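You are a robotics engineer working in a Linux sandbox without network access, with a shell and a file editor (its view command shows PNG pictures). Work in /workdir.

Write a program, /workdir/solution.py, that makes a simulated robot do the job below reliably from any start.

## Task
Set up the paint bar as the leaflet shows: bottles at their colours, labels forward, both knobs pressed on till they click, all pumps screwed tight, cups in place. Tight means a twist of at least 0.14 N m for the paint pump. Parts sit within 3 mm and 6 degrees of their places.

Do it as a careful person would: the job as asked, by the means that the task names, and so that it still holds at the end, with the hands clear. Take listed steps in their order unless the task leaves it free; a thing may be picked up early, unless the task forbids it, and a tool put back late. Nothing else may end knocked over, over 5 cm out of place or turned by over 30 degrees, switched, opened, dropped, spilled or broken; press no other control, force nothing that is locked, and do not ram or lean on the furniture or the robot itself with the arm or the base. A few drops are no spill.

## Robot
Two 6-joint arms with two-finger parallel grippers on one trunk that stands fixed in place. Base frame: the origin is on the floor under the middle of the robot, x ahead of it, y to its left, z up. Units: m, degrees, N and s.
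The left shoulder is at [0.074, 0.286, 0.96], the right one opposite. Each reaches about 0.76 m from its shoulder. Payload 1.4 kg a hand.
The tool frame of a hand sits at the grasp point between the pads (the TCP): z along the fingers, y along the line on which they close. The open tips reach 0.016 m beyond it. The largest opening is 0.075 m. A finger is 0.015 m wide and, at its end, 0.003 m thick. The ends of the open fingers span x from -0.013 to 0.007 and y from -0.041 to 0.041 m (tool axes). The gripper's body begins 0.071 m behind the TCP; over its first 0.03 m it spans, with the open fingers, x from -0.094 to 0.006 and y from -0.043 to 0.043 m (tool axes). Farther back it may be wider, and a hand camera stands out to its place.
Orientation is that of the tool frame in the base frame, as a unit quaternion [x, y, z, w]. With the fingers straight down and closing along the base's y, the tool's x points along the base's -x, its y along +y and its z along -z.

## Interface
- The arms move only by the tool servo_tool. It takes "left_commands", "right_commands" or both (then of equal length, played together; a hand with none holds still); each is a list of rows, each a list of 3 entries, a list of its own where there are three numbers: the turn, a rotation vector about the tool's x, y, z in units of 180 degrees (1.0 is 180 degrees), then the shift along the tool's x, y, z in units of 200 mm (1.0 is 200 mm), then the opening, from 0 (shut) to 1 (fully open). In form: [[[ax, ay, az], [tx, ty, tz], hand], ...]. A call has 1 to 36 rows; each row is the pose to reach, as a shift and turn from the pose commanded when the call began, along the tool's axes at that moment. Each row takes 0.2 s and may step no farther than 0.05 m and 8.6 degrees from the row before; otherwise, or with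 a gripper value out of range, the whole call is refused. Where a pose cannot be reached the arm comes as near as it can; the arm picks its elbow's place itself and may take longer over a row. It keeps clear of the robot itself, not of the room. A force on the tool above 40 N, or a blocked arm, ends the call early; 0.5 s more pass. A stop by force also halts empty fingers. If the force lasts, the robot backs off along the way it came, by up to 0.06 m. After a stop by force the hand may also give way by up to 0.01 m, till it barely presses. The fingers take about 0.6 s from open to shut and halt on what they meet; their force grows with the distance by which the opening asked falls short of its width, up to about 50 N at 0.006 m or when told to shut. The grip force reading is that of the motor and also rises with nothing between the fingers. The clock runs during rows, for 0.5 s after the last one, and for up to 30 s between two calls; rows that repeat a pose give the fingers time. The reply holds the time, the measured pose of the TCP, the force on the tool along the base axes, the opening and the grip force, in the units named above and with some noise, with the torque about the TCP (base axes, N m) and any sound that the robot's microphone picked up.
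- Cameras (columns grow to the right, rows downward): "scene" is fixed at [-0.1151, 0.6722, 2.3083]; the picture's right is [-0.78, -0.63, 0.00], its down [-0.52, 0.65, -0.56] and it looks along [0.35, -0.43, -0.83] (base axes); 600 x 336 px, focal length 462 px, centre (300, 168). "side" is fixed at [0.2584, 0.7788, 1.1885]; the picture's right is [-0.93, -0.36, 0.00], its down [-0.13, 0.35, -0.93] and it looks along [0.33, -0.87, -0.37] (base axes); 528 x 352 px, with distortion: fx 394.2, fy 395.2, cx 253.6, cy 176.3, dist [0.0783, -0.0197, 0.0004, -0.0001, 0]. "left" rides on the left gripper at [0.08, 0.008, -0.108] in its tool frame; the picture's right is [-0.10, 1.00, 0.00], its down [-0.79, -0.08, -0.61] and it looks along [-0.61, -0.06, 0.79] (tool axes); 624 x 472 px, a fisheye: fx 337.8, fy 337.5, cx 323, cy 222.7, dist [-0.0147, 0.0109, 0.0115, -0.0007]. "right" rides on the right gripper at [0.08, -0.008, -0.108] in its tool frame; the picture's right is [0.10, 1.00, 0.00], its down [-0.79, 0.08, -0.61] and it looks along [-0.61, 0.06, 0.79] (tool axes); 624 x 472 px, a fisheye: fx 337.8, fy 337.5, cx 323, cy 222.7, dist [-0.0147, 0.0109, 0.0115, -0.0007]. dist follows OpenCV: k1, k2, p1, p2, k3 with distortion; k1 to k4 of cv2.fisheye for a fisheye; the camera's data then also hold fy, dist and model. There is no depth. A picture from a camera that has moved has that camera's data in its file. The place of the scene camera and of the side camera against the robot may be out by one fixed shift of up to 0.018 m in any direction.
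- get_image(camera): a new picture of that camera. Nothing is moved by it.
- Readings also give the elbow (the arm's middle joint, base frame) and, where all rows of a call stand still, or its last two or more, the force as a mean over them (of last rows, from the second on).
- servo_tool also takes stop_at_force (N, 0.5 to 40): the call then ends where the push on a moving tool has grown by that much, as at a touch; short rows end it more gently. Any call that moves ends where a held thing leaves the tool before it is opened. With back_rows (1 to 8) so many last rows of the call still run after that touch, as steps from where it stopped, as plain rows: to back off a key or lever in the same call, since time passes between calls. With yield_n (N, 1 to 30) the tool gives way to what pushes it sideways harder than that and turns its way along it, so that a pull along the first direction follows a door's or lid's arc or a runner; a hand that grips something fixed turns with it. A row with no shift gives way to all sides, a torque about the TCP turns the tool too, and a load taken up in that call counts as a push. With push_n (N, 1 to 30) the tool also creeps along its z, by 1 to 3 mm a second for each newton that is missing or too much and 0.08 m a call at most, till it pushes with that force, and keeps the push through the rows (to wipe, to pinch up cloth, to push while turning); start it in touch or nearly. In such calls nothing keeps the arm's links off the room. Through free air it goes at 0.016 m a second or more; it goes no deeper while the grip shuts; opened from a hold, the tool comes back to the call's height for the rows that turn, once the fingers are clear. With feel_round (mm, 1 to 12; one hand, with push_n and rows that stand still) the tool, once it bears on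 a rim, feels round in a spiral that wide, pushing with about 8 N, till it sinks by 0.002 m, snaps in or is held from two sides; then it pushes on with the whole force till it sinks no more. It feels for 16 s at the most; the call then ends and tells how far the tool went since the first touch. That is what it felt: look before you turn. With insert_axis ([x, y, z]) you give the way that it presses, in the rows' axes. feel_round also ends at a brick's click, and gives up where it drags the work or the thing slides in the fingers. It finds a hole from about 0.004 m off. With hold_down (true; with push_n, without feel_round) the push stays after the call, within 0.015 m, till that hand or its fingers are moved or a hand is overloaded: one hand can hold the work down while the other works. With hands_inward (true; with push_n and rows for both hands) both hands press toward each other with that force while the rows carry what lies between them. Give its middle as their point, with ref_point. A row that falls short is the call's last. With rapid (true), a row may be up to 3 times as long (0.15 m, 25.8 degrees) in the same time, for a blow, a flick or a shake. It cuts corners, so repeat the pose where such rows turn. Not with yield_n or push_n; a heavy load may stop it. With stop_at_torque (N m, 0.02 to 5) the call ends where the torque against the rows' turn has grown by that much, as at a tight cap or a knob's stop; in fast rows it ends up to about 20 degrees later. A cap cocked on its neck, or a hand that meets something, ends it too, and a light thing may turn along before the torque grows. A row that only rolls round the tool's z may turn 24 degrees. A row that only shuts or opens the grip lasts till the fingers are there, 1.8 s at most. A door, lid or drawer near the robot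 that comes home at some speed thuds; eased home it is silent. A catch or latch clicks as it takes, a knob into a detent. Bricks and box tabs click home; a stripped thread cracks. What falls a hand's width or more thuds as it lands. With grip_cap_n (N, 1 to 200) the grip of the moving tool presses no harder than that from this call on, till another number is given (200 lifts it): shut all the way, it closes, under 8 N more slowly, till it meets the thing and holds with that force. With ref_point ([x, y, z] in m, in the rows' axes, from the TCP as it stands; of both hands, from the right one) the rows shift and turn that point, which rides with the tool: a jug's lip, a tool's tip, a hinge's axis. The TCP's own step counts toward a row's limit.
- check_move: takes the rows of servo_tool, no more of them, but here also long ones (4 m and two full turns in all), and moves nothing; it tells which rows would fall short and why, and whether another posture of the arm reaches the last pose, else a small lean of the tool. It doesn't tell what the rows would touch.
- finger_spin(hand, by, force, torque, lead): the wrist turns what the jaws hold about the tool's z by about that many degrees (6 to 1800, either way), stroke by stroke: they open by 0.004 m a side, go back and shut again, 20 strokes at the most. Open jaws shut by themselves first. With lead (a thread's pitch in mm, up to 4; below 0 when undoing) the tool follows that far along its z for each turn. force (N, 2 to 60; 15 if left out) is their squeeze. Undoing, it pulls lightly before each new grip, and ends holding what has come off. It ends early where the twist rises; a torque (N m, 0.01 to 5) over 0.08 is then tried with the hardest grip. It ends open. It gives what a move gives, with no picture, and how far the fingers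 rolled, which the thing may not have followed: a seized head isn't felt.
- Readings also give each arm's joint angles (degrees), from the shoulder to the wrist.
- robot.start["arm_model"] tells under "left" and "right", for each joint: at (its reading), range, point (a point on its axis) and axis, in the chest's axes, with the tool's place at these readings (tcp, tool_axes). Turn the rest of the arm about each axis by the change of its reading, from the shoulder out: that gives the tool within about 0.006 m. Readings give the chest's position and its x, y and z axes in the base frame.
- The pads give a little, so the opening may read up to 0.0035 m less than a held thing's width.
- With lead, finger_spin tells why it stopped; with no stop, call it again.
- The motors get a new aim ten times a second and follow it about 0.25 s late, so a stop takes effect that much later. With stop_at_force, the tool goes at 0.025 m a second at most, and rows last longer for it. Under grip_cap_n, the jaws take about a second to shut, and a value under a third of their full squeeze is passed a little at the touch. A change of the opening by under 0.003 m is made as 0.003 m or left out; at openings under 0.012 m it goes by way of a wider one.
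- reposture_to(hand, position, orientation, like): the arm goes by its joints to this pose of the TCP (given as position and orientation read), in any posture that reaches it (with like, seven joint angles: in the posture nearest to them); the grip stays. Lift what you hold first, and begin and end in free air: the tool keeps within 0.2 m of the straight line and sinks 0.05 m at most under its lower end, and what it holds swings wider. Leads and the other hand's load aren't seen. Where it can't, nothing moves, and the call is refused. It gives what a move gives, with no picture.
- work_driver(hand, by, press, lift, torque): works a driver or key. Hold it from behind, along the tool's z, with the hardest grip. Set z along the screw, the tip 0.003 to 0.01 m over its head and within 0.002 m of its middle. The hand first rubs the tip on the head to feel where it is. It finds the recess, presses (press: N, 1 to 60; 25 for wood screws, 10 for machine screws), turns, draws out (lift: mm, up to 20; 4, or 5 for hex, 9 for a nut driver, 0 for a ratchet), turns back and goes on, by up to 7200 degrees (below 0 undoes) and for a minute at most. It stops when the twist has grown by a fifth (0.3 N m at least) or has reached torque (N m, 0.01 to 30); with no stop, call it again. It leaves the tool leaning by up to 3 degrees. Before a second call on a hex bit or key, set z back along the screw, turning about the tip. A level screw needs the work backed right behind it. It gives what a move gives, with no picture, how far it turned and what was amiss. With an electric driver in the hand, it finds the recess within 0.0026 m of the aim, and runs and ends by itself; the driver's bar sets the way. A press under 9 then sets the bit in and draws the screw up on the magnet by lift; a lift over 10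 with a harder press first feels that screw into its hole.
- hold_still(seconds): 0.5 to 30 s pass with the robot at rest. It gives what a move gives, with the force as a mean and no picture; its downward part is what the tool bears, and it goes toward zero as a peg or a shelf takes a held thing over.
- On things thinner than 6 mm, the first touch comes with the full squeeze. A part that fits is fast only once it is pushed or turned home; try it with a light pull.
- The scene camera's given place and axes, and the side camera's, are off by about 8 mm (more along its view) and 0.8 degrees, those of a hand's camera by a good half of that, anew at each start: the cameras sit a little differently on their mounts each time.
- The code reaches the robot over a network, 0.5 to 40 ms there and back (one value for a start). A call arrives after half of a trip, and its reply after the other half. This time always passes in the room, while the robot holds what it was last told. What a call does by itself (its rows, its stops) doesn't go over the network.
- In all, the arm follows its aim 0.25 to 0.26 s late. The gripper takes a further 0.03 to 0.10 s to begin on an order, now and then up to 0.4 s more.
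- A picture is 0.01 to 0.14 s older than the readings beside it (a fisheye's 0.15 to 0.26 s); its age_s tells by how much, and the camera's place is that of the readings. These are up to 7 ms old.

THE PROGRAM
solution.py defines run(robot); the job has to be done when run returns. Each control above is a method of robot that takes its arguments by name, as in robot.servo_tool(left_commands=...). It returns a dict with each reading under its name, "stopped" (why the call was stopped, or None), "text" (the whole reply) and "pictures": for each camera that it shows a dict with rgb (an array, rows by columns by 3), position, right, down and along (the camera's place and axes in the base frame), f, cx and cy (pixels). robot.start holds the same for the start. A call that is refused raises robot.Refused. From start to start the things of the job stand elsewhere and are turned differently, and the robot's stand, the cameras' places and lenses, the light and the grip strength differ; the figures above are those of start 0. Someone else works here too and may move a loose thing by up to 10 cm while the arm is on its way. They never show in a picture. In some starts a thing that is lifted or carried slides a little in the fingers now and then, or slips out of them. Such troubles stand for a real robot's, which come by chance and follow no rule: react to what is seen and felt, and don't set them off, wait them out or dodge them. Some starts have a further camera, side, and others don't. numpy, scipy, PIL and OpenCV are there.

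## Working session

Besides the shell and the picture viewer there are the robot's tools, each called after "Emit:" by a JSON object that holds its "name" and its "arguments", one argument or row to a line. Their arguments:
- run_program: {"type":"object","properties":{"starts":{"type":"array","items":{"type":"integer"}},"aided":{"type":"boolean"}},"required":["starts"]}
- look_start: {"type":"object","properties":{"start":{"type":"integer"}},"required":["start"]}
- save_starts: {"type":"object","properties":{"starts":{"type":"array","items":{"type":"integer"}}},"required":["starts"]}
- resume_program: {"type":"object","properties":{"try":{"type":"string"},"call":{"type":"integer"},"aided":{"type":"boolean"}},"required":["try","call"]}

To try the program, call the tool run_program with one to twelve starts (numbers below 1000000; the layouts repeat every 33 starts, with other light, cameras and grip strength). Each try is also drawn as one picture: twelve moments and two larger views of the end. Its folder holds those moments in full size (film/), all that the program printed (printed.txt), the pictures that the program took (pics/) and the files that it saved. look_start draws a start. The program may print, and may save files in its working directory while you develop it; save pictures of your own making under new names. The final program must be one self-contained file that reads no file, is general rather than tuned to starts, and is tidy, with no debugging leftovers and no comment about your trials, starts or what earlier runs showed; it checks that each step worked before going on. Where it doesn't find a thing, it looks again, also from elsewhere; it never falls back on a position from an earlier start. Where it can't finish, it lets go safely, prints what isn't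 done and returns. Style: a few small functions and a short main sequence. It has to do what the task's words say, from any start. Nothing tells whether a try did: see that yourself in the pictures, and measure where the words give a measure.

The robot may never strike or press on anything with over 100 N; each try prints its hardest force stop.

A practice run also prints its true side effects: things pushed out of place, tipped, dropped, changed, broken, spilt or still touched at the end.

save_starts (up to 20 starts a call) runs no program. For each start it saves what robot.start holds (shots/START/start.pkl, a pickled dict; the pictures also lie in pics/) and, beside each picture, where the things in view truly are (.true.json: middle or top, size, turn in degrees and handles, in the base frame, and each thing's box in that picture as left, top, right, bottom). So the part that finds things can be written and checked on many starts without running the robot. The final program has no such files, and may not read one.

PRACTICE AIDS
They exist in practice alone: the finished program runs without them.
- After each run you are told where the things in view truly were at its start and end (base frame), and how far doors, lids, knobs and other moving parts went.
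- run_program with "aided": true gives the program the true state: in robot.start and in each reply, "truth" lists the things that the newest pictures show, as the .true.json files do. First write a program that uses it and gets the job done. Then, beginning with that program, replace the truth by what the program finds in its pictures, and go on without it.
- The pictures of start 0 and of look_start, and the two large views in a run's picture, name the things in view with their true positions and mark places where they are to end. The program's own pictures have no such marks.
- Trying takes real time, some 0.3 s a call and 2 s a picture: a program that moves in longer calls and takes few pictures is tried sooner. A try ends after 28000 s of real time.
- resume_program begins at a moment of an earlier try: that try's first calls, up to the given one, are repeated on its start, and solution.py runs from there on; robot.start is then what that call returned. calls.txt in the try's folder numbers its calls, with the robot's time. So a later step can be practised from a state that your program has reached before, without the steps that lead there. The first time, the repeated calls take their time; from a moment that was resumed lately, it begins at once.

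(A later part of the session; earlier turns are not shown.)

```bash
cd /workdir; cat src/80_handling.py
```

```text
# ---------------------------------------------------------------- taking and putting

SQUEEZE = {"cup": 5, "pump": 30}


def reach_for(world, plan, thing):
    """Brings the open fingers round the thing, guided by the hand's camera."""
    arm, planned, grip = plan.arm, thing.pose, as_taken(plan.grip)["pose"]
    park(world, world.other(arm))
    set_fingers(world, arm, plan.grip["opening"])
    travel(world, arm, arm.joints.solve(planned @ grip @ BACK_OFF))
    for back_off, tries in ((0.02, 2), (0.0, 6)):
        world.look(arm, *filter(None, (thing.parent, thing)))
        if thing.missed or norm(gap(planned, thing.pose)[3:]) > 0.015:
            raise Trouble(f"the {thing.name} is not where it was")
        arm.settle(thing.pose @ grip @ at(z=-back_off), 0.0016, tries)
    if arm.miss(thing.pose @ grip) > 0.0045:
        arm.back_off()
        raise Trouble(f"the fingers do not get round the {thing.name}")


def shut(plan, thing, force):
    plan.arm.grip(0, force)
    plan.arm.hold = plan.grip
    if not -0.005 < plan.arm.width - plan.grip["width"] < 0.004:
        let_go(plan.arm, plan.grip["opening"])
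        raise Trouble(f"the fingers missed the {thing.name}")


def close_on(plan, thing):
    """Shuts the fingers; the thing then rides on the hand."""
    arm, swung = plan.arm, plan.arm.pose @ at(yaw=-plan.grip["skew"])
    shut(plan, thing, SQUEEZE.get(thing.name, 200))
    held = inv(swung if plan.grip["skew"] else arm.pose) @ thing.pose
    centred = at(y=-(held @ plan.grip["pose"])[1, 3]) @ held
    thing.put(arm.joints, arm.pose @ centred, thing.play(2 + 8 * abs(plan.grip["skew"])) + spread(1, 1))
    arm.load = thing


def let_go(arm, opening):
    thing, arm.load = arm.load, None
    if thing:
        thing.put(None, thing.pose, thing.play(2))
    arm.grip(opening)
    arm.back_off()


def take(world, plan, thing, height=0.03):
    """Picks the thing up, provided that it can then be carried to this height over the plan's place."""
    arm, lift = plan.arm, pick_lift(thing)
    world.tried.append(thing.pose @ plan.grip["pose"])
    park(world, world.other(arm))
    ends = shifted(np.array([thing.pose @ as_taken(plan.grip)["pose"], plan.place @ plan.grip["pose"]]), np.outer((lift, height), UP))
    if not Router(world, arm, arm.joints.solve(ends), thing, plan.grip).route():
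        raise NoWay(f"there is no way to carry the {thing.name}")
    reach_for(world, plan, thing)
    close_on(plan, thing)
    arm.glide(shifted(arm.pose, UP * lift))
    world.look(arm, thing)


def set_down(world, arm, place, opening):
    thing = arm.load
    travel(world, arm, arm.joints.solve(shifted(place, UP * 0.03) @ inv(thing.local)))
    world.look(arm, thing)
    arm.glide(shifted(place, UP * 0.005) @ inv(thing.local))
    arm.glide(place @ inv(thing.local), 0.006, -UP * (thing.kind.weight + 0.5))
    let_go(arm, opening)
    thing.trust(1)
    world.look(arm, thing)


def plan_in_hand(world, arm, places, lift):
    """The best of the places for the load, held as it is."""
    grip = arm.as_held()
    costs = rate(world, arm, arm.load, places, np.array([grip]), lift)[:, 0]
    return Plan(costs.min(), arm, grip, places[costs.argmin()]) if np.isfinite(costs).any() else NO_PLAN


def let_down(world, arm):
    """Lowers the load on the spot till it or the hand is just over something, and lets go."""
    path = arm.line(shifted(arm.pose, UP * (TABLE - arm.pose[2, 3])))
    balls = Router(world, arm, path[[0, -1]], arm.load, arm.as_held()).balls(path)
    room = clearance([*world.solids(arm, arm.load), (TABLE_TOP, at(world.edge, 0, TABLE))], *balls).min(1)
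    arm.follow(path[np.logical_and.accumulate((room > min(room[0], 0.002) - 0.002) & arm.reaches(path))], 0.01)
    let_go(arm, arm.hold["opening"])


def put_away(world, arm):
    """Brings the load to the handiest free place. Where that fails time and again, it is let down on the spot."""
    for _ in range(3):
        plan = plan_in_hand(world, arm, free_places(world, arm.load, strict=False), 0.03)
        if plan.arm:
            with suppress(NoWay):
                return set_down(world, arm, plan.place, plan.grip["opening"])
    if world.setbacks < 3 or arm.load.middle[0] < world.edge + 0.02:
        raise Trouble(f"there is no room for the {arm.load.name}")
    let_down(world, arm)


def free_hands(world):
    for arm in sorted(world.arms, key=lambda arm: bool(arm.load)):
        if thing := arm.load:
            put_away(world, arm)
            thing.orient()
        park(world, arm)


def handiest(world, name):
    """The loose thing of this kind that is easiest to take, unless one lies on the base."""
    loose = [thing for thing in world.named(name) if not thing.parent]
    if not loose:
        raise Trouble(f"no {name} is to be seen")
    return min(loose, key=lambda thing: min(taking_costs(world, arm, thing, GRIPS[name]).min() for arm in world.arms)
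               - 20 * (norm(apply(inv(world.base.pose), thing.middle)[:2] / BASE.half[:2], np.inf) < 1))


def take_for(world, thing, seat, fair):
    """Takes the thing by the best plan whose ways are free. Gives the plan, and whether it leads to the seat."""
    lift = seat.mouths[0].rim + HOVER
    for _ in range(5):
        plan, final = plan_move(world, thing, world.base.pose @ seat.poses, lift, fair)
        if plan.arm:
            with suppress(NoWay):
                take(world, plan, thing, lift if final else 0.03)
                return plan, final
    raise Trouble(f"there is no way to take the {thing.name}")


def fetch(world, seat):
    """Takes a thing for the seat with a grip that can seat it, laying it down on the way if need be. Gives the plan.
    After every other setback, a thing that is still in the hand is tried as it is held."""
    for arm in world.arms:
        if arm.load and arm.load.name == seat.name and arm.hold["final"] and world.setbacks % 2:
            arm.load.orient()
            plan = plan_in_hand(world, arm, world.base.pose @ seat.poses, seat.mouths[0].rim + HOVER)
            if plan.cost < 12 and not len(arm.load.doubtful_faces):
                return plan
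    if any(arm.load for arm in world.arms):
        free_hands(world)
    thing = handiest(world, seat.name)
    for fair in (7, 8, 10, 14, 30):
        if len(thing.doubtful_faces) or thing.name in ("knob", "pump"):
            examine(world, thing)
        plan, final = take_for(world, thing, seat, fair)
        if final:
            return plan
        set_down(world, plan.arm, plan.place, plan.grip["opening"])
    raise Trouble(f"there is no way to seat the {thing.name}")


# ---------------------------------------------------------------- seating

HOVER = 0.012


def nearest_place(world, seat, T):
    """Of the seat's poses on the base, the one that is turned most like this pose in the room."""
    return seat.poses[norm(gap(world.base.pose @ seat.poses, T)[:, :3], axis=1).argmin()]


def over(world, arm, place, height, beside=(0, 0)):
    """The tool's pose that holds the load this high over its place on the base."""
    return world.base.pose @ shifted(place, (*beside, height)) @ inv(arm.load.local)


def height_over(world, thing, place):
    """How far the thing is over its place, where it is farthest."""
    return (apply(inv(world.base.pose) @ thing.pose, thing.shape.skin) - apply(place, thing.shape.skin))[:, 2].max()


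def sits(world, thing, place, proud=0.0):
    """Whether the thing is seen at its place, or at most this proud of it."""
    off, height = gap(place, inv(world.base.pose) @ thing.pose), height_over(world, thing, place)
    return not thing.missed and norm(off[:3]) < rad(20) and norm(off[3:5]) < 0.007 and -0.01 < height < max(proud, 0.0042)


def occupant(world, seat):
    """The thing that sits in the seat, if any. From then on it rides on the base."""
    for thing in world.named(seat.name):
        place = nearest_place(world, seat, thing.pose)
        if not thing.parent and sits(world, thing, place):
            thing.put(world.base, world.base.pose @ place, spread((0.3, 0.3, 1), 0.6))
        if thing.parent is world.base and norm((thing.local - place)[:2, 3]) < 0.02:
            return thing


def line_up(world, arm, place, height):
    """Holds the load this high over its place, as both cameras see it."""
    thing, seen = arm.load, []
    world.belief.loosen(thing, thing.play(1.5))
    world.belief.loosen(world.base, world.base.play(0.7))
    for _ in range(3):
        arm.settle(over(world, arm, place, height), 0.002, 2)
        for eye in (arm, world.other(arm)):
            seen += world.look(eye, world.base, thing)
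        if thing not in seen and thing.missed or not any(world.base in (each, each.parent) for each in seen):
            raise Trouble(f"the {thing.name} is not to be seen over its seat")
        step = gap(arm.pose, over(world, arm, place, height))
        if norm(step[3:]) + 0.1 * norm(step[:3]) < 0.004:
            break
    if thing.name != "pump" and thing.signs.max() > thing.signs[0] + 0.5:
        raise Trouble(f"the {thing.name} is the wrong way round")


def sunk(world, arm, spot, rim):
    """How far a spot of the tool is under a height of the base."""
    return rim - apply(inv(world.base.pose) @ arm.pose, spot)[2]


def hook_in(world, arm, place, mouth, draw):
    """Tips the load so that one corner dips into the seat, and draws it into the seat's corner, twisting a little."""
    corner, way = place[:3, 3] + mouth.foot, np.sign(mouth.foot[:2])
    spot, push = apply(arm.load.local @ inv(place), corner), world.base.pose[:3, :3] @ (*way * draw, -1)

    def tipped(twist):
        turn = Rotation.from_rotvec([-0.002 / mouth.foot[1], 0.002 / mouth.foot[0], twist * 0.0008 / mouth.foot[0]])
        return at(*corner) @ pose(turn.as_matrix()) @ at(*-corner) @ place

    arm.settle(over(world, arm, tipped(0), mouth.rim + 0.003, -0.0025 * way), 0.0013, 3, spot)
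    arm.glide(over(world, arm, tipped(0), mouth.rim - 0.005, -0.0025 * way), 0.004, -UP, spot)
    for twist in (0, 1, -1, 2, -2):
        arm.glide(over(world, arm, tipped(twist), max(mouth.rim - 0.007, 0)), 0.004, push, spot)
        note('hook', twist, 1e3 * (apply(inv(world.base.pose) @ arm.pose, spot) - corner))
        if sunk(world, arm, spot, corner[2] + mouth.rim) > min(0.0065, mouth.rim / 2):
            arm.glide(over(world, arm, place, 0), 0.004, push - UP * arm.load.kind.weight, spot)
            return True
    return False


def spiral(radius, pitch):
    radii = radius * np.sqrt(np.linspace(0, 1, 120))
    return radii[:, None] * rot(2, 2 * np.pi * radii / pitch)[:, :2, 0]


def stir_in(world, arm, place, mouth):
    """Dips the load's foot into the mouth. Where it lands on the rim, it is stirred round under a light load."""
    spot, rim = apply(arm.load.local, mouth.foot), apply(place, mouth.foot) + UP * mouth.rim

    def offset():
        return apply(inv(world.base.pose) @ arm.pose, spot) - rim

    def dips(beside):
        arm.glide(over(world, arm, place, mouth.rim - 0.007, beside), 0.004, -0.5 * UP, spot)
        note('dip', 1e3 * beside, 1e3 * offset())
        return offset()[2] < -0.004

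    for start in mouth.play * np.array([(0, 0), (1, 1), (-1, -1), (1, -1), (-1, 1)]):
        arm.settle(over(world, arm, place, mouth.rim + 0.003, start), mouth.play / 2, 3, spot)
        if dips(start):
            return True
        stirring = [over(world, arm, place, mouth.rim - 0.003, start + step) for step in spiral(0.005, 0.0012)]
        arm.follow(arm.joints.solve(np.array(stirring)), 0.003, 0 * UP, spot)
        if dips(offset()[:2]):
            return True
        arm.glide(over(world, arm, place, mouth.rim + 0.004, offset()[:2]), 0.01, 0 * UP, spot)
    return False


def lower_in(world, arm, place, seat):
    """Lowers the load into its seat. Tells whether it is seen to sit there."""
    thing = arm.load
    for mouth in seat.mouths:
        if mouth is not seat.mouths[0]:
            arm.glide(over(world, arm, place, mouth.rim + 0.007), 0.01)
        line_up(world, arm, place, mouth.rim + 0.007)
        if not (hook_in(world, arm, place, mouth, seat.draw) if seat.draw else stir_in(world, arm, place, mouth)):
            return False
    arm.glide(over(world, arm, place, 0), 0.006, -UP * (thing.kind.weight + 1))
    for eye in (arm, world.other(arm)):
        world.look(eye, world.base, thing)
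    note('sits', '%.1f' % (1e3 * height_over(world, thing, place)), true_of(world, thing))
    return sits(world, thing, place, seat.mouths[-1].rim / 3)


def insert(world, plan, seat):
    """Brings the load over its seat and puts it in, under the other hand's eye."""
    arm, thing, clear, eyes = plan.arm, plan.arm.load, seat.mouths[0].rim + HOVER, []
    place = nearest_place(world, seat, plan.place)
    travel(world, arm, arm.joints.solve(over(world, arm, place, clear)))
    for _ in range(3):
        low, points = over(world, arm, place, 0), apply(thing.pose, thing.shape.skin)
        eyes.append(watch(world, arm, points[points[:, 2] < points[:, 2].min() + 0.055], np.array([low, low @ BACK_OFF]), eyes))
        if lower_in(world, arm, place, seat):
            let_go(arm, plan.grip["opening"])
            world.look(world.other(arm), world.base, thing)
            note('sits', '%.1f' % (1e3 * height_over(world, thing, place)))
            if occupant(world, seat):
                return
            break
        arm.glide(over(world, arm, place, clear))
    raise Trouble(f"the {thing.name} does not sit in its seat")


# ---------------------------------------------------------------- making fast

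SEATED, TIGHT = 0.17, 0.22
PITCH = 0.003


def press_on(world, knob):
    """Presses on the knob with the shut fingers, harder and harder, till it clicks."""
    grips = WORKING_GRIPS["knob"]
    rated = [(arm, taking_costs(world, arm, knob, grips)) for arm in world.arms]
    plan = min((Plan(costs.min(), arm, grips[costs.argmin()], None) for arm, costs in rated), key=lambda plan: plan.cost)
    if plan.cost == np.inf:
        raise Trouble("there is no way to press the knob")
    arm, tip = plan.arm, np.array([0, 0, 0.016])
    reach_for(world, plan, knob)
    arm.heard.clear()
    arm.glide(shifted(arm.pose, -0.005 * UP), 0.004, -2 * UP, tip)
    touch = arm.pose
    for force in (8, 14, 20, 25, 30, 34, 37):
        arm.glide(pose(touch[:3, :3], arm.pose[:3, 3]), 0.008, -force * UP, tip)
        note('press', force, 1e3 * (arm.pose - touch)[:3, 3], arm.force, arm.heard[-1])
        knob.fast = any("snap" in sound or "click" in sound for sound in arm.heard)
        if knob.fast or norm(gap(touch, arm.pose)[3:]) > 0.02:
            break
    arm.glide(touch, 0.02, 0 * UP)
    arm.back_off()
    world.belief.loosen(world.base, world.base.play(1.5))
    if not knob.fast:
        raise Trouble("the knob does not click")


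def twist_on(arm, pump, stroke):
    """Turns the gripped collar by this many degrees, or till it resists. Tells whether it is tight."""
    tool, axis, hard = arm.pose, at(*pump.pose[:3, 3]), 0
    for angles in np.array_split(rad(np.arange(5, stroke + 1, 5)), (stroke + 20) // 30):
        screw = at(z=-PITCH * angles / (2 * np.pi), yaw=-angles)
        arm.follow(arm.joints.solve(axis @ screw @ inv(axis) @ tool), 0.02, -2 * UP)
        twists = [arm.twist(axis[:3, 3])]
        while len(twists) < 3 and twists[0] > 0.13:
            arm.pause()
            twists.append(arm.twist(axis[:3, 3]))
        note('turned %.0f' % deg(angles[-1]), 'twist', np.round(twists, 2).tolist(), arm.force, arm.heard[-1])
        if np.mean(twists) > (TIGHT if hard else TIGHT + 0.05):
            return True
        if hard or arm.width < arm.hold["width"] - 0.005:
            break
        if not (hard := np.mean(twists) > SEATED):
            step = angles[-1] - angles[0] + rad(5)
            pump.local = pump.local @ at(z=-PITCH * step / (2 * np.pi), yaw=-step)
    return False


def turn_once(world, pump):
    """One stroke on the pump's collar. The grip is so light that it slips before the thread is harmed."""
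    plan = plan_stroke(world, pump, WORKING_GRIPS["pump"], pump.pose @ at(yaw=-rad(np.arange(0, 241, 10))), 0.045)
    if not (arm := plan.arm):
        raise Trouble("there is no way to turn the pump")
    reach_for(world, plan, pump)
    shut(plan, pump, 18)
    note('stroke', arm.side, len(plan.place), 'w %.1f' % (1e3 * arm.width), arm.reply[arm.side + '_grasp_force'], true_of(world, pump))
    try:
        pump.fast = twist_on(arm, pump, 10 * len(plan.place) - 10)
        arm.glide(arm.pose, 0.02, 0 * UP)
    finally:
        let_go(arm, plan.grip["opening"])
        world.belief.loosen(world.base, world.base.play(1))


def screw_on(world, pump):
    pump.trust(0.3 if world.setbacks else 1.5)
    for _ in range(24):
        if len(pump.doubtful_faces):
            examine(world, pump)
        pump.orient()
        pump.trust(1.5)
        turn_once(world, pump)
        if pump.fast:
            return
    raise Trouble("the pump does not get tight")


FASTEN = {"knob": press_on, "pump": screw_on}


# ---------------------------------------------------------------- the base

CARRY = 0.028


def base_goal(world):
    """Near the robot, midway between the trays, with its front towards the robot."""
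    trays = [tray.pose[1, 3] for tray in world.named("left tray", "right tray")]
    return at(max(world.edge + 0.085, 0.40), np.mean(trays) if len(trays) == 2 else world.base.pose[1, 3], TABLE, -np.pi / 2)


def base_way(start, goal, turn):
    """The poses of the base as it is drawn to the goal's place and then turned by this angle, just off the table."""
    shift = (goal - start)[:3, 3] * (1, 1, 0)
    drawn = shifted(start, np.linspace(0 * shift, shift, int(100 * norm(shift)) + 2) + UP * CARRY)
    return np.r_[drawn, drawn[-1] @ at(yaw=np.linspace(0, turn, int(12 * abs(turn)) + 2)[1:])]


def clear_site(world):
    """Lays aside the parts that are where the base is to stand."""
    site = [(BASE, base_goal(world))]
    for thing in world.named(*PARTS):
        if not thing.parent and clearance(site, apply(thing.pose, thing.shape.skin)).min() < 0.012:
            plan = min(plans(world, thing, free_places(world, thing, site), 0.03, False), key=lambda plan: plan.cost, default=NO_PLAN)
            if not plan.arm:
                raise Trouble(f"there is no room for the {thing.name}")
            take(world, plan, thing)
            set_down(world, plan.arm, plan.place, plan.grip["opening"])


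def carry_base(world, plan):
    arm, base = plan.arm, world.base
    reach_for(world, plan, base)
    close_on(plan, base)
    tools = plan.place @ inv(base.local)
    try:
        arm.settle(tools[0], 0.003, 2)
        arm.follow(arm.joints.solve(tools), 0.02)
    finally:
        if arm.width > 0.002:
            down = shifted(arm.pose, UP * (tools[0, 2, 3] - CARRY - arm.pose[2, 3]))
            arm.glide(down, 0.008, 0 * UP)
            arm.glide(down, 0.008, -UP * base.kind.weight)
        let_go(arm, plan.grip["opening"])
        base.put(None, at(*base.pose[:2, 3], TABLE, heading(base.pose)), base.play(4))
    world.look(arm, base)


def place_base(world):
    """Sets the empty base where both arms can work on it."""
    base = world.base
    for _ in range(8):
        goal = base_goal(world)
        turn = wrap(heading(goal) - heading(base.pose))
        if norm((goal - base.pose)[:2, 3]) < 0.02 and abs(turn) < rad(7):
            return
        free_hands(world)
        clear_site(world)
        ways = [base_way(base.pose, goal, each) for each in (turn, turn - np.sign(turn) * 2 * np.pi)]
        plan = min((plan_stroke(world, base, GRIPS["base"], way, CARRY) for way in ways), key=lambda plan: plan.cost)
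        if not plan.arm:
            raise Trouble("the base is out of reach")
        carry_base(world, plan)
```

```bash
cd /workdir; cat src/60_world.py src/75_looking.py
```

```text
# ---------------------------------------------------------------- the world as the robot knows it

class Thing(Frame):
    def __init__(self, belief, name, T, cov):
        super().__init__(belief, None, T, cov)
        self.name, self.kind, self.shape = name, KINDS[name], KINDS[name].shape
        self.signs, self.missed, self.lost = np.zeros(len(SIGNS[name][0]) if name in SIGNS else 1), False, False
        self.fast = False

    @property
    def middle(self):
        return apply(self.pose, self.shape.centre)

    def play(self, slip):
        """The doubt that comes of a slip by so many millimetres: any way in a hand, else on its floor."""
        turn = slip * min(0.04 / norm(self.shape.half), 1.0)
        if isinstance(self.parent, Joints) or self.name in ("knob", "pump") or self.name in PARTS and lean(self.pose) > 0.5:
            return spread(turn, slip)
        return spread(turn * np.array([0.1, 0.1, 1]), slip * np.array([1, 1, 0.1]))

    def proved_by(self, found):
        """Less proof is asked of a thing that is felt between the fingers."""
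        proof = self.kind.proof * (0.8 if isinstance(self.parent, Joints) else 1)
        return found.count and found.support > proof + 0.5 / np.sqrt(found.count)

    def read_signs(self, view, others):
        """Gathers signs of which way round it lies."""
        if self.name in SIGNS:
            ways, signs = SIGNS[self.name]
            self.signs = self.signs + signs(view, self.pose @ ways, others)

    @property
    def doubtful_faces(self):
        """While it is not clear which way round it lies: the sides from which that can be seen."""
        if self.name not in SIGNS:
            return np.zeros((0, 3))
        likely = SIGNS[self.name][0][self.signs > self.signs.max() - 0.5]
        return (self.pose @ likely)[:, :3, :3] @ FACES[self.name] if np.ptp(likely, axis=0).max() > 0.9 else np.zeros((0, 3))

    def trust(self, most):
        """Lets the signs gathered so far count this much at most."""
        self.signs = self.signs * most / max(self.signs.max(), most)

    def orient(self):
        """Takes the likeliest way round."""
        if best := np.argmax(self.signs):
            self.local, self.signs = self.local @ SIGNS[self.name][0][best], np.roll(self.signs, -best)


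class World:
    def __init__(self, robot):
        self.belief, self.known, self.edge, self.rng = Belief(), [], 0.2, np.random.default_rng(0)
        self.base, self.surveys, self.setbacks, self.leads, self.tried = None, 0, 0, [], []
        self.arms = [Arm(robot, self.belief, side) for side in SIDES]
        for arm in self.arms:
            self.gauge_fingers(arm.snap(robot.start["pictures"][arm.side]))

    @property
    def things(self):
        """The things whose places are known."""
        return [each for each in self.known if not each.lost and not (each.parent and each.parent is self.base and self.base.lost)]

    def riders(self, name):
        """The shapes that go along with a thing of this kind, and their poses on it."""
        return [(each.shape, each.local) for each in self.known if name == "base" and each.parent and each.parent is self.base]

    def named(self, *names):
        return [thing for thing in self.things if thing.name in names]

    def other(self, arm):
        return self.arms[arm is self.arms[0]]

    def solids(self, *without):
        """Shapes and poses of the things and arms."""
        return [(each.shape, each.pose) for each in self.things if each not in without] + [
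            (Balls(*arm.balls()), np.eye(4)) for arm in self.arms if arm not in without]

    def obstacles(self, *without):
        """While a tall thing may stand anywhere, the table counts as being as high as that."""
        top = TABLE if len(self.named("base", *COLOURS)) == 5 else 0.9
        return self.solids(*without) + [(TRUNK, np.eye(4)), (TABLE_TOP, at(self.edge, 0, top))]

    def floor(self, points):
        """The height of the tray or table under the points."""
        trays = [(abs(apply(inv(tray.pose), points)[..., :2]) < TRAY.half[:2]).all(-1) for tray in self.named("left tray", "right tray")]
        return np.where(np.any(trays, 0), TRAY_TOP, TABLE)

    def snap(self, arm):
        view = arm.snap()
        view.screens = self.solids(arm, *self.things)
        return view

    def gauge_fingers(self, view):
        """Learns from a view where the fingers are against the camera."""
        arm = view.arm
        view.camera, free, view.free = arm.camera.pose, view.free, np.ones_like(view.free)
        slope = arm.joints.slope(arm.pose[:3, 3]) - arm.camera.slope(arm.pose[:3, 3])
        doubt = self.belief.doubt(slope) + spread(0.05, 0.2)
        self.belief.absorb(slope, doubt, fit(view, Fingers(arm.width), arm.pose, doubt))
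        view.free = free

    def match(self, view, thing, slips=(0,)):
        """Fits a thing to a view, and corrects all that is believed if it is there.
        With slips, it is tried whether it fits better for having moved by about so many millimetres."""
        eye = view.arm.camera
        view.camera = eye.pose
        slope = thing.slope(thing.pose[:3, 3]) - eye.slope(thing.pose[:3, 3])
        depth = np.r_[0, 0, 0, thing.middle - eye.pose[:3, 3]] * 0.00025 / np.median(thing.shape.half)
        doubt = self.belief.doubt(slope) + spread(0.04, 0.15) + np.outer(depth, depth)
        others = view.screens + self.solids(thing, *self.arms)
        fits = [fit(view, thing.shape, thing.pose, doubt + thing.play(slip), others) for slip in slips]
        best = np.argmax([each.support - (0.04 + 0.2 / np.sqrt(each.count + 1) + 2 / (each.count + 1)) * rank for rank, each in enumerate(fits)])
        if thing.proved_by(fits[best]):
            self.belief.loosen(thing, thing.play(slips[best]))
            self.belief.absorb(slope, doubt + thing.play(slips[best]), fits[best])
            view.camera = eye.pose
            thing.read_signs(view, others)
        return fits[best]

    def ground(self, thing):
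        """Takes it that a thing which seems to sink into the floor, or to float just over it, rests on it."""
        for _ in range(2):
            points = apply(thing.pose, thing.shape.skin)
            heights = points[:, 2] - self.floor(points)
            if heights.min() < 0.002:
                slope, weights = thing.slope(points[heights.argmin()]), np.eye(6)[5] / 0.0005 ** 2
                self.belief.absorb(slope, self.belief.doubt(slope), Fit(None, np.diag(weights), -weights * heights.min(), 1, 1))

    def look(self, arm, *things):
        """Takes a picture and fits these things to it, then the other parts near by. Gives those that it proves."""
        view, near = self.snap(arm), arm.camera.pose[:3, 3]
        others = [each for each in self.named(*PARTS) if each not in things and norm(each.middle - near) < (0.3 if each.parent else 0.4)]
        proved = []
        for thing in (*things, *others):
            found = self.match(view, thing, (0,) if thing not in things else (0, 2) if thing.parent is self.base else (0, 3, 10))
            if thing.proved_by(found):
                proved.append(thing)
            if found.count > 25:
                thing.missed = found.support < 0.6 * thing.kind.proof
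        return proved

    def recall(self, views, things=()):
        """Goes through earlier views again, with what has been learnt since. Gives the fits."""
        fits = []
        for view in views:
            joints = view.arm.joints
            now = joints.q, joints.lag
            joints.stand_at(view.q, view.lag)
            fits += [self.match(view, thing, (0, 3)) for thing in things]
            view.camera, eye = view.arm.camera.pose, view.arm.camera.pose[:3, 3]
            view.doubt = self.belief.doubt(view.arm.camera.slope(eye) - sum(base.slope(eye) for base in self.named("base")))
            joints.stand_at(*now)
        return fits

    def best_views(self, views, shape, T, others, count):
        """The views that show most of a shape, nearness counted in."""
        points = apply(T, shape.skin[::1 + len(shape.skin) // 24])
        worths = [view.sees(points, view.screens + others).mean() / norm(view.camera[:3, 3] - points.mean(0)) ** 2 for view in views]
        return [views[k] for k in np.argsort(worths)[:-count - 1:-1] if worths[k] > 1]

    def weigh(self, views, name, T):
        """Refines a hunch in the views that show it best. Gives the evidence for it, its pose and doubt."""
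        kind, others, evidence = KINDS[name], self.solids(*self.arms), 0.0
        shift, turn, tilt = 6 + 60 * norm(kind.shape.half), 3 + 0.2 / norm(kind.shape.half), slant(name, T)
        if name in COLOURS:
            T = shifted(T, UP * (self.floor(T[:3, 3]) - apply(T, kind.shape.skin)[:, 2].min()))
        trial = Thing(Belief(), name, T, spread((tilt, tilt, turn), (shift, shift, min(4, 2 * tilt + 0.2))))
        for rank, view in enumerate(self.best_views(views, kind.shape, T, others, 4)):
            lever = np.eye(6)
            lever[3:, :3] = np.cross(np.eye(3), T[:3, 3] - view.camera[:3, 3]).T
            doubt = trial.belief.cov + lever @ view.doubt @ lever.T + spread(0.1, 0.5)
            riders = [(shape, trial.pose @ local) for shape, local in self.riders(name)]
            found = fit(view, kind.shape, trial.pose, doubt, view.screens + others + riders)
            if trial.proved_by(found):
                trial.belief.absorb(np.eye(6), doubt, found)
            evidence += (found.support - kind.proof) * np.sqrt(found.count)
            if rank and evidence < 0:
                break
        return evidence, trial.pose, trial.belief.cov

    def search(self, views, name, area):
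        """Adds the things of a kind that the views show within the area (x0, x1, y0, y1) and that are not known yet.
        If one is still missing, the best guesses and some blind spots are kept as leads."""
        kind, known = KINDS[name], -1
        groups = kind.rests + kind.fallen * any(each.lost for each in self.known if each.name == name)
        while known < (known := len(self.named(name))) < kind.number:
            spots = np.stack(grid(np.arange(*area[:2], 0.005), np.arange(*area[2:], 0.005)), 1)
            for twin in self.named(name):
                spots = spots[norm(spots - twin.pose[:2, 3], axis=1) > 0.022]
            for view in views if self.surveys else ():
                view.explain([(LIP if "tray" in each.name else each.shape, each.pose) for each in self.things if each is not self.base])
            guesses = [T for rests in groups for T in hunches(views, name, rests, spots, 3 + 2 * (kind.number - known), self.riders(name))]
            verdicts = [self.weigh(views, name, T) for T in guesses if self.vacant(kind.shape, T, 0.008)]
            verdicts = sorted((each for each in verdicts if self.vacant(kind.shape, each[1], 0.004)), key=lambda each: -each[0])
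            for evidence, T, cov in verdicts:
                if len(self.named(name)) < kind.number and evidence > max(1.5, 0.7 * verdicts[0][0]) and self.vacant(kind.shape, T, 0.004):
                    self.adopt(views, name, T, 4 * cov)
            if known == len(self.named(name)) and name in PARTS:
                self.leads += [apply(T, kind.shape.skin) for _, T, _ in verdicts[:2]] + self.blind_spots(views, name, 2)

    def blind_spots(self, views, name, count):
        """Patches that the views show poorly, near where a thing of this kind was lost or is laid out."""
        lost = [each.pose[:2, 3] for each in self.known if each.name == name and each.lost]
        home, others = lost[0] if lost else (0.55, self.base.pose[1, 3] + np.mean(KINDS[name].sides)), self.solids(*self.arms)
        points = np.c_[self.rng.normal((np.clip(home[0], 0.35, 0.65), home[1]), 0.1, (120, 2)), np.full(120, TRAY_TOP + 0.012)]
        points = points[(points[:, 0] > self.edge) & (points[:, 0] < 0.76) & (clearance(others, points) > 0.003)]
        worths = sum(view.sees(points, view.screens + others) / norm(view.camera[:3, 3] - points, axis=1) ** 4 for view in views)
        worst = distinct(pose(p=points), -worths, count, 0.15, 1)
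        return [points[norm(points - points[k], axis=1) < 0.05] for k in worst]

    def adopt(self, views, name, T, cov):
        """Believes in a new thing, or in a lost one at its new place."""
        if not any(each.lost for each in self.known if each.name == name):
            self.known.append(Thing(self.belief, name, T, cov))
            self.known[-1].lost = True
        thing = next(each for each in self.known if each.name == name and each.lost)
        thing.put(None, T, cov)
        thing.signs, thing.missed, thing.lost = 0 * thing.signs, False, False
        self.base = self.base or thing
        self.recall(self.best_views(views, thing.shape, T, self.solids(thing, *self.arms), 7), [thing])
        thing.orient()
        if name in PARTS:
            self.ground(thing)
        thing.lost = not self.vacant(thing.shape, thing.pose, 0.006, thing)

    def verify(self, views, thing):
        """Gives a thing up for lost if views that should show it do not."""
        fits = self.recall(self.best_views(views, thing.shape, thing.pose, self.solids(thing, *self.arms), 4), [thing])
        thing.missed = False
        thing.lost = sum(each.count for each in fits) > 40 and sum((each.support - 0.8 * thing.kind.proof) * each.count for each in fits) < 0

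    def vacant(self, shape, T, depth, itself=None):
        """Whether a shape would stand free of the known things, but for this depth."""
        cores = apply(T, np.array([np.r_[s.middle, (s.z0 + s.z1) / 2] for s in shape.solids]))
        points = np.r_[apply(T, shape.skin), cores]
        return all(thing.shape.distance(apply(inv(thing.pose), points)).min() > -depth
                   for thing in self.things if "tray" not in thing.name and thing.name != "rack" and itself not in (thing, thing.parent or thing))

    def find_all(self, views):
        """Checks what is known against a survey's views, and seeks what is missing.
        The base comes first, for it tells where the cameras truly were."""
        self.leads = []
        for view in views:
            view.table = np.median(view.arm.tables, 0)
        self.recall(views)
        central = sorted(views, key=lambda view: norm(view.pixels(np.array([0.5, 0.0, TABLE])) - (320, 100)))
        for thing in self.named("base"):
            self.verify(views, thing)
        for view in central:
            self.search([view], "base", (0.25, 0.8, -0.4, 0.5))
        if not self.named("base"):
            raise Trouble("the base is not to be seen")
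        self.recall(central, [self.base])
        self.recall(views)
        for thing in self.named(*PARTS):
            if not thing.parent:
                self.verify(views, thing)
        if not self.surveys:
            xs = np.arange(0.1, 0.5, 0.004)
            shares = agreement(views, np.stack(grid(xs, np.linspace(-0.5, 0.5, 60), [TABLE]), 1), PAINT["table"]).reshape(len(xs), -1).mean(1)
            self.edge = xs[np.argmax(shares > shares.max() / 2)]
        for name, kind in KINDS.items():
            if len(self.named(name)) < kind.number:
                self.recall(views)
                sides = (-0.7, 0.7) if self.surveys and name in PARTS else kind.sides
                self.search(views, name, (self.edge, 0.85, *self.base.pose[1, 3] + np.array(sides)))
        self.surveys += 1


# ---------------------------------------------------------------- getting about and looking

# Postures from which the hands' cameras survey the table: azimuth, reach, height, tilt, roll. The last is for rest.
SURVEY = ((10, 0.27, 1.03, 14, -10), (-20, 0.27, 1.03, 14, 10), (-50, 0.27, 1.03, 14, -35), (-50, 0.4, 1.04, 25, -10),
          (-20, 0.4, 1.04, 25, -35), (10, 0.4, 1.04, 25, 25), (40, 0.4, 1.04, 25, 55), (40, 0.27, 1.03, 14, 20))


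def posture(arm, azimuth, reach, height, tilt, roll):
    azimuth, roll = SIDES[arm.side] * rad([azimuth, roll])
    p = shoulder(arm.side) * (1, 1, 0) + (reach * np.cos(azimuth), reach * np.sin(azimuth), height)
    return inverse(arm.side, tool_pose(p, azimuth, rad(tilt), roll))


def travel(world, arm, goal):
    if abs(goal - arm.joints.q).max() < 0.02:
        return
    legs = Router(world, arm, (arm.joints.q, goal), arm.load, arm.load and arm.as_held()).route()
    if legs is None:
        raise NoWay(f"the {arm.side} arm finds no free way")
    for leg in legs:
        arm.follow(leg)


def park(world, *arms):
    for arm in arms:
        if not arm.load:
            travel(world, arm, posture(arm, *SURVEY[-1]))


def set_fingers(world, arm, opening):
    """Opens or shuts the empty fingers, away from anything that they might touch."""
    if abs(opening - arm.opening) > 0.001:
        widths = np.linspace(arm.width, opening, 5)
        if clearance(world.obstacles(arm), *arm.balls(np.tile(arm.joints.q, (5, 1)), widths)).min() < 0.01:
            park(world, arm)
        arm.grip(opening)


def tour(world, arm):
    """Views of the table from the survey's postures, each time somewhat others."""
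    set_fingers(world, arm, WIDEST)
    views = []
    for stop in SURVEY:
        varied = posture(arm, *stop + world.rng.uniform((-12, -0.02, -0.04, 0, -25), (12, 0.08, 0, 9, 25)))
        usual = not world.base or arm.joints.room(varied) < 0.05 or clearance(world.obstacles(arm), *arm.balls(varied)).min() < 0.02
        if go_to_any(world, arm, [posture(arm, *stop)] if usual else [varied, posture(arm, *stop)]):
            views.append(world.snap(arm))
    park(world, arm)
    return views


def survey(world):
    """Looks the table over and finds the things that are not known. Where one is missing, it looks at the likeliest places from close by."""
    free = [arm for arm in world.arms if not arm.load]
    park(world, *free)
    views = [view for arm in world.arms for view in (tour(world, arm) if arm in free else [world.snap(arm)])]
    world.find_all(views)
    for _ in range(3):
        if not world.leads:
            return
        for points in world.leads[:6]:
            arm = free[-1] if points[0, 1] < 0 else free[0]
            side = unit(world.rng.normal(size=3) * 0.3 - UP)
            go_to_see(world, arm, points, world.solids(*world.arms), lambda sights, distances: 6 * distances - 2 * sights @ side)
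            views.append(world.snap(arm))
            park(world, arm)
        world.find_all(views)


def go_to_any(world, arm, qs):
    """Goes to the first of the postures that it finds a way to. Tells whether it did."""
    for q in qs:
        try:
            travel(world, arm, q)
            return True
        except NoWay:
            continue
    return False


def go_to_see(world, arm, points, solids, liking, other_qs=()):
    go_to_any(world, arm, viewpoints(world, arm, points, solids, liking, other_qs)[:3])


def examine(world, thing):
    """Looks at a thing from close by, from further sides while it is not clear which way round it lies."""
    arm = world.arms[int(thing.middle[1] < 0)]
    park(world, world.other(arm))
    earlier = np.zeros((1, 3))
    for _ in range(4):
        faces = thing.doubtful_faces

        def liking(sights, distances):
            return 6 * distances + np.maximum(sights @ earlier.T - 0.6, 0).max(1) * 5 + (3 * (sights @ faces.T).min(1) if len(faces) else 0)

        go_to_see(world, arm, apply(thing.pose, thing.shape.skin), world.solids(thing, *world.arms), liking)
        proved = thing in world.look(arm, thing)
        thing.orient()
        earlier = np.r_[earlier, [unit(thing.middle - arm.camera.pose[:3, 3])]]
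        if proved and not len(thing.doubtful_faces):
            return


def watch(world, arm, points, tools, earlier):
    """Brings the other arm's camera to where it sees these points across the first one's line of sight and
    across the earlier ones, and leaves the first arm room for these poses."""
    watcher, eyes = world.other(arm), np.array([arm.camera.pose[:3, 3], *earlier])
    taken = unit((points.mean(0) - eyes) * (1, 1, 0.3))

    def liking(sights, distances):
        return 5 * distances + abs(sights @ taken.T) @ np.r_[0.8, np.full(len(earlier), 2)] + 3 * abs(sights[:, 2] + 0.7)

    set_fingers(world, watcher, WIDEST)
    go_to_see(world, watcher, points, world.solids(watcher, arm.load, world.base), liking, arm.joints.solve(tools))
    return watcher.camera.pose[:3, 3]
```

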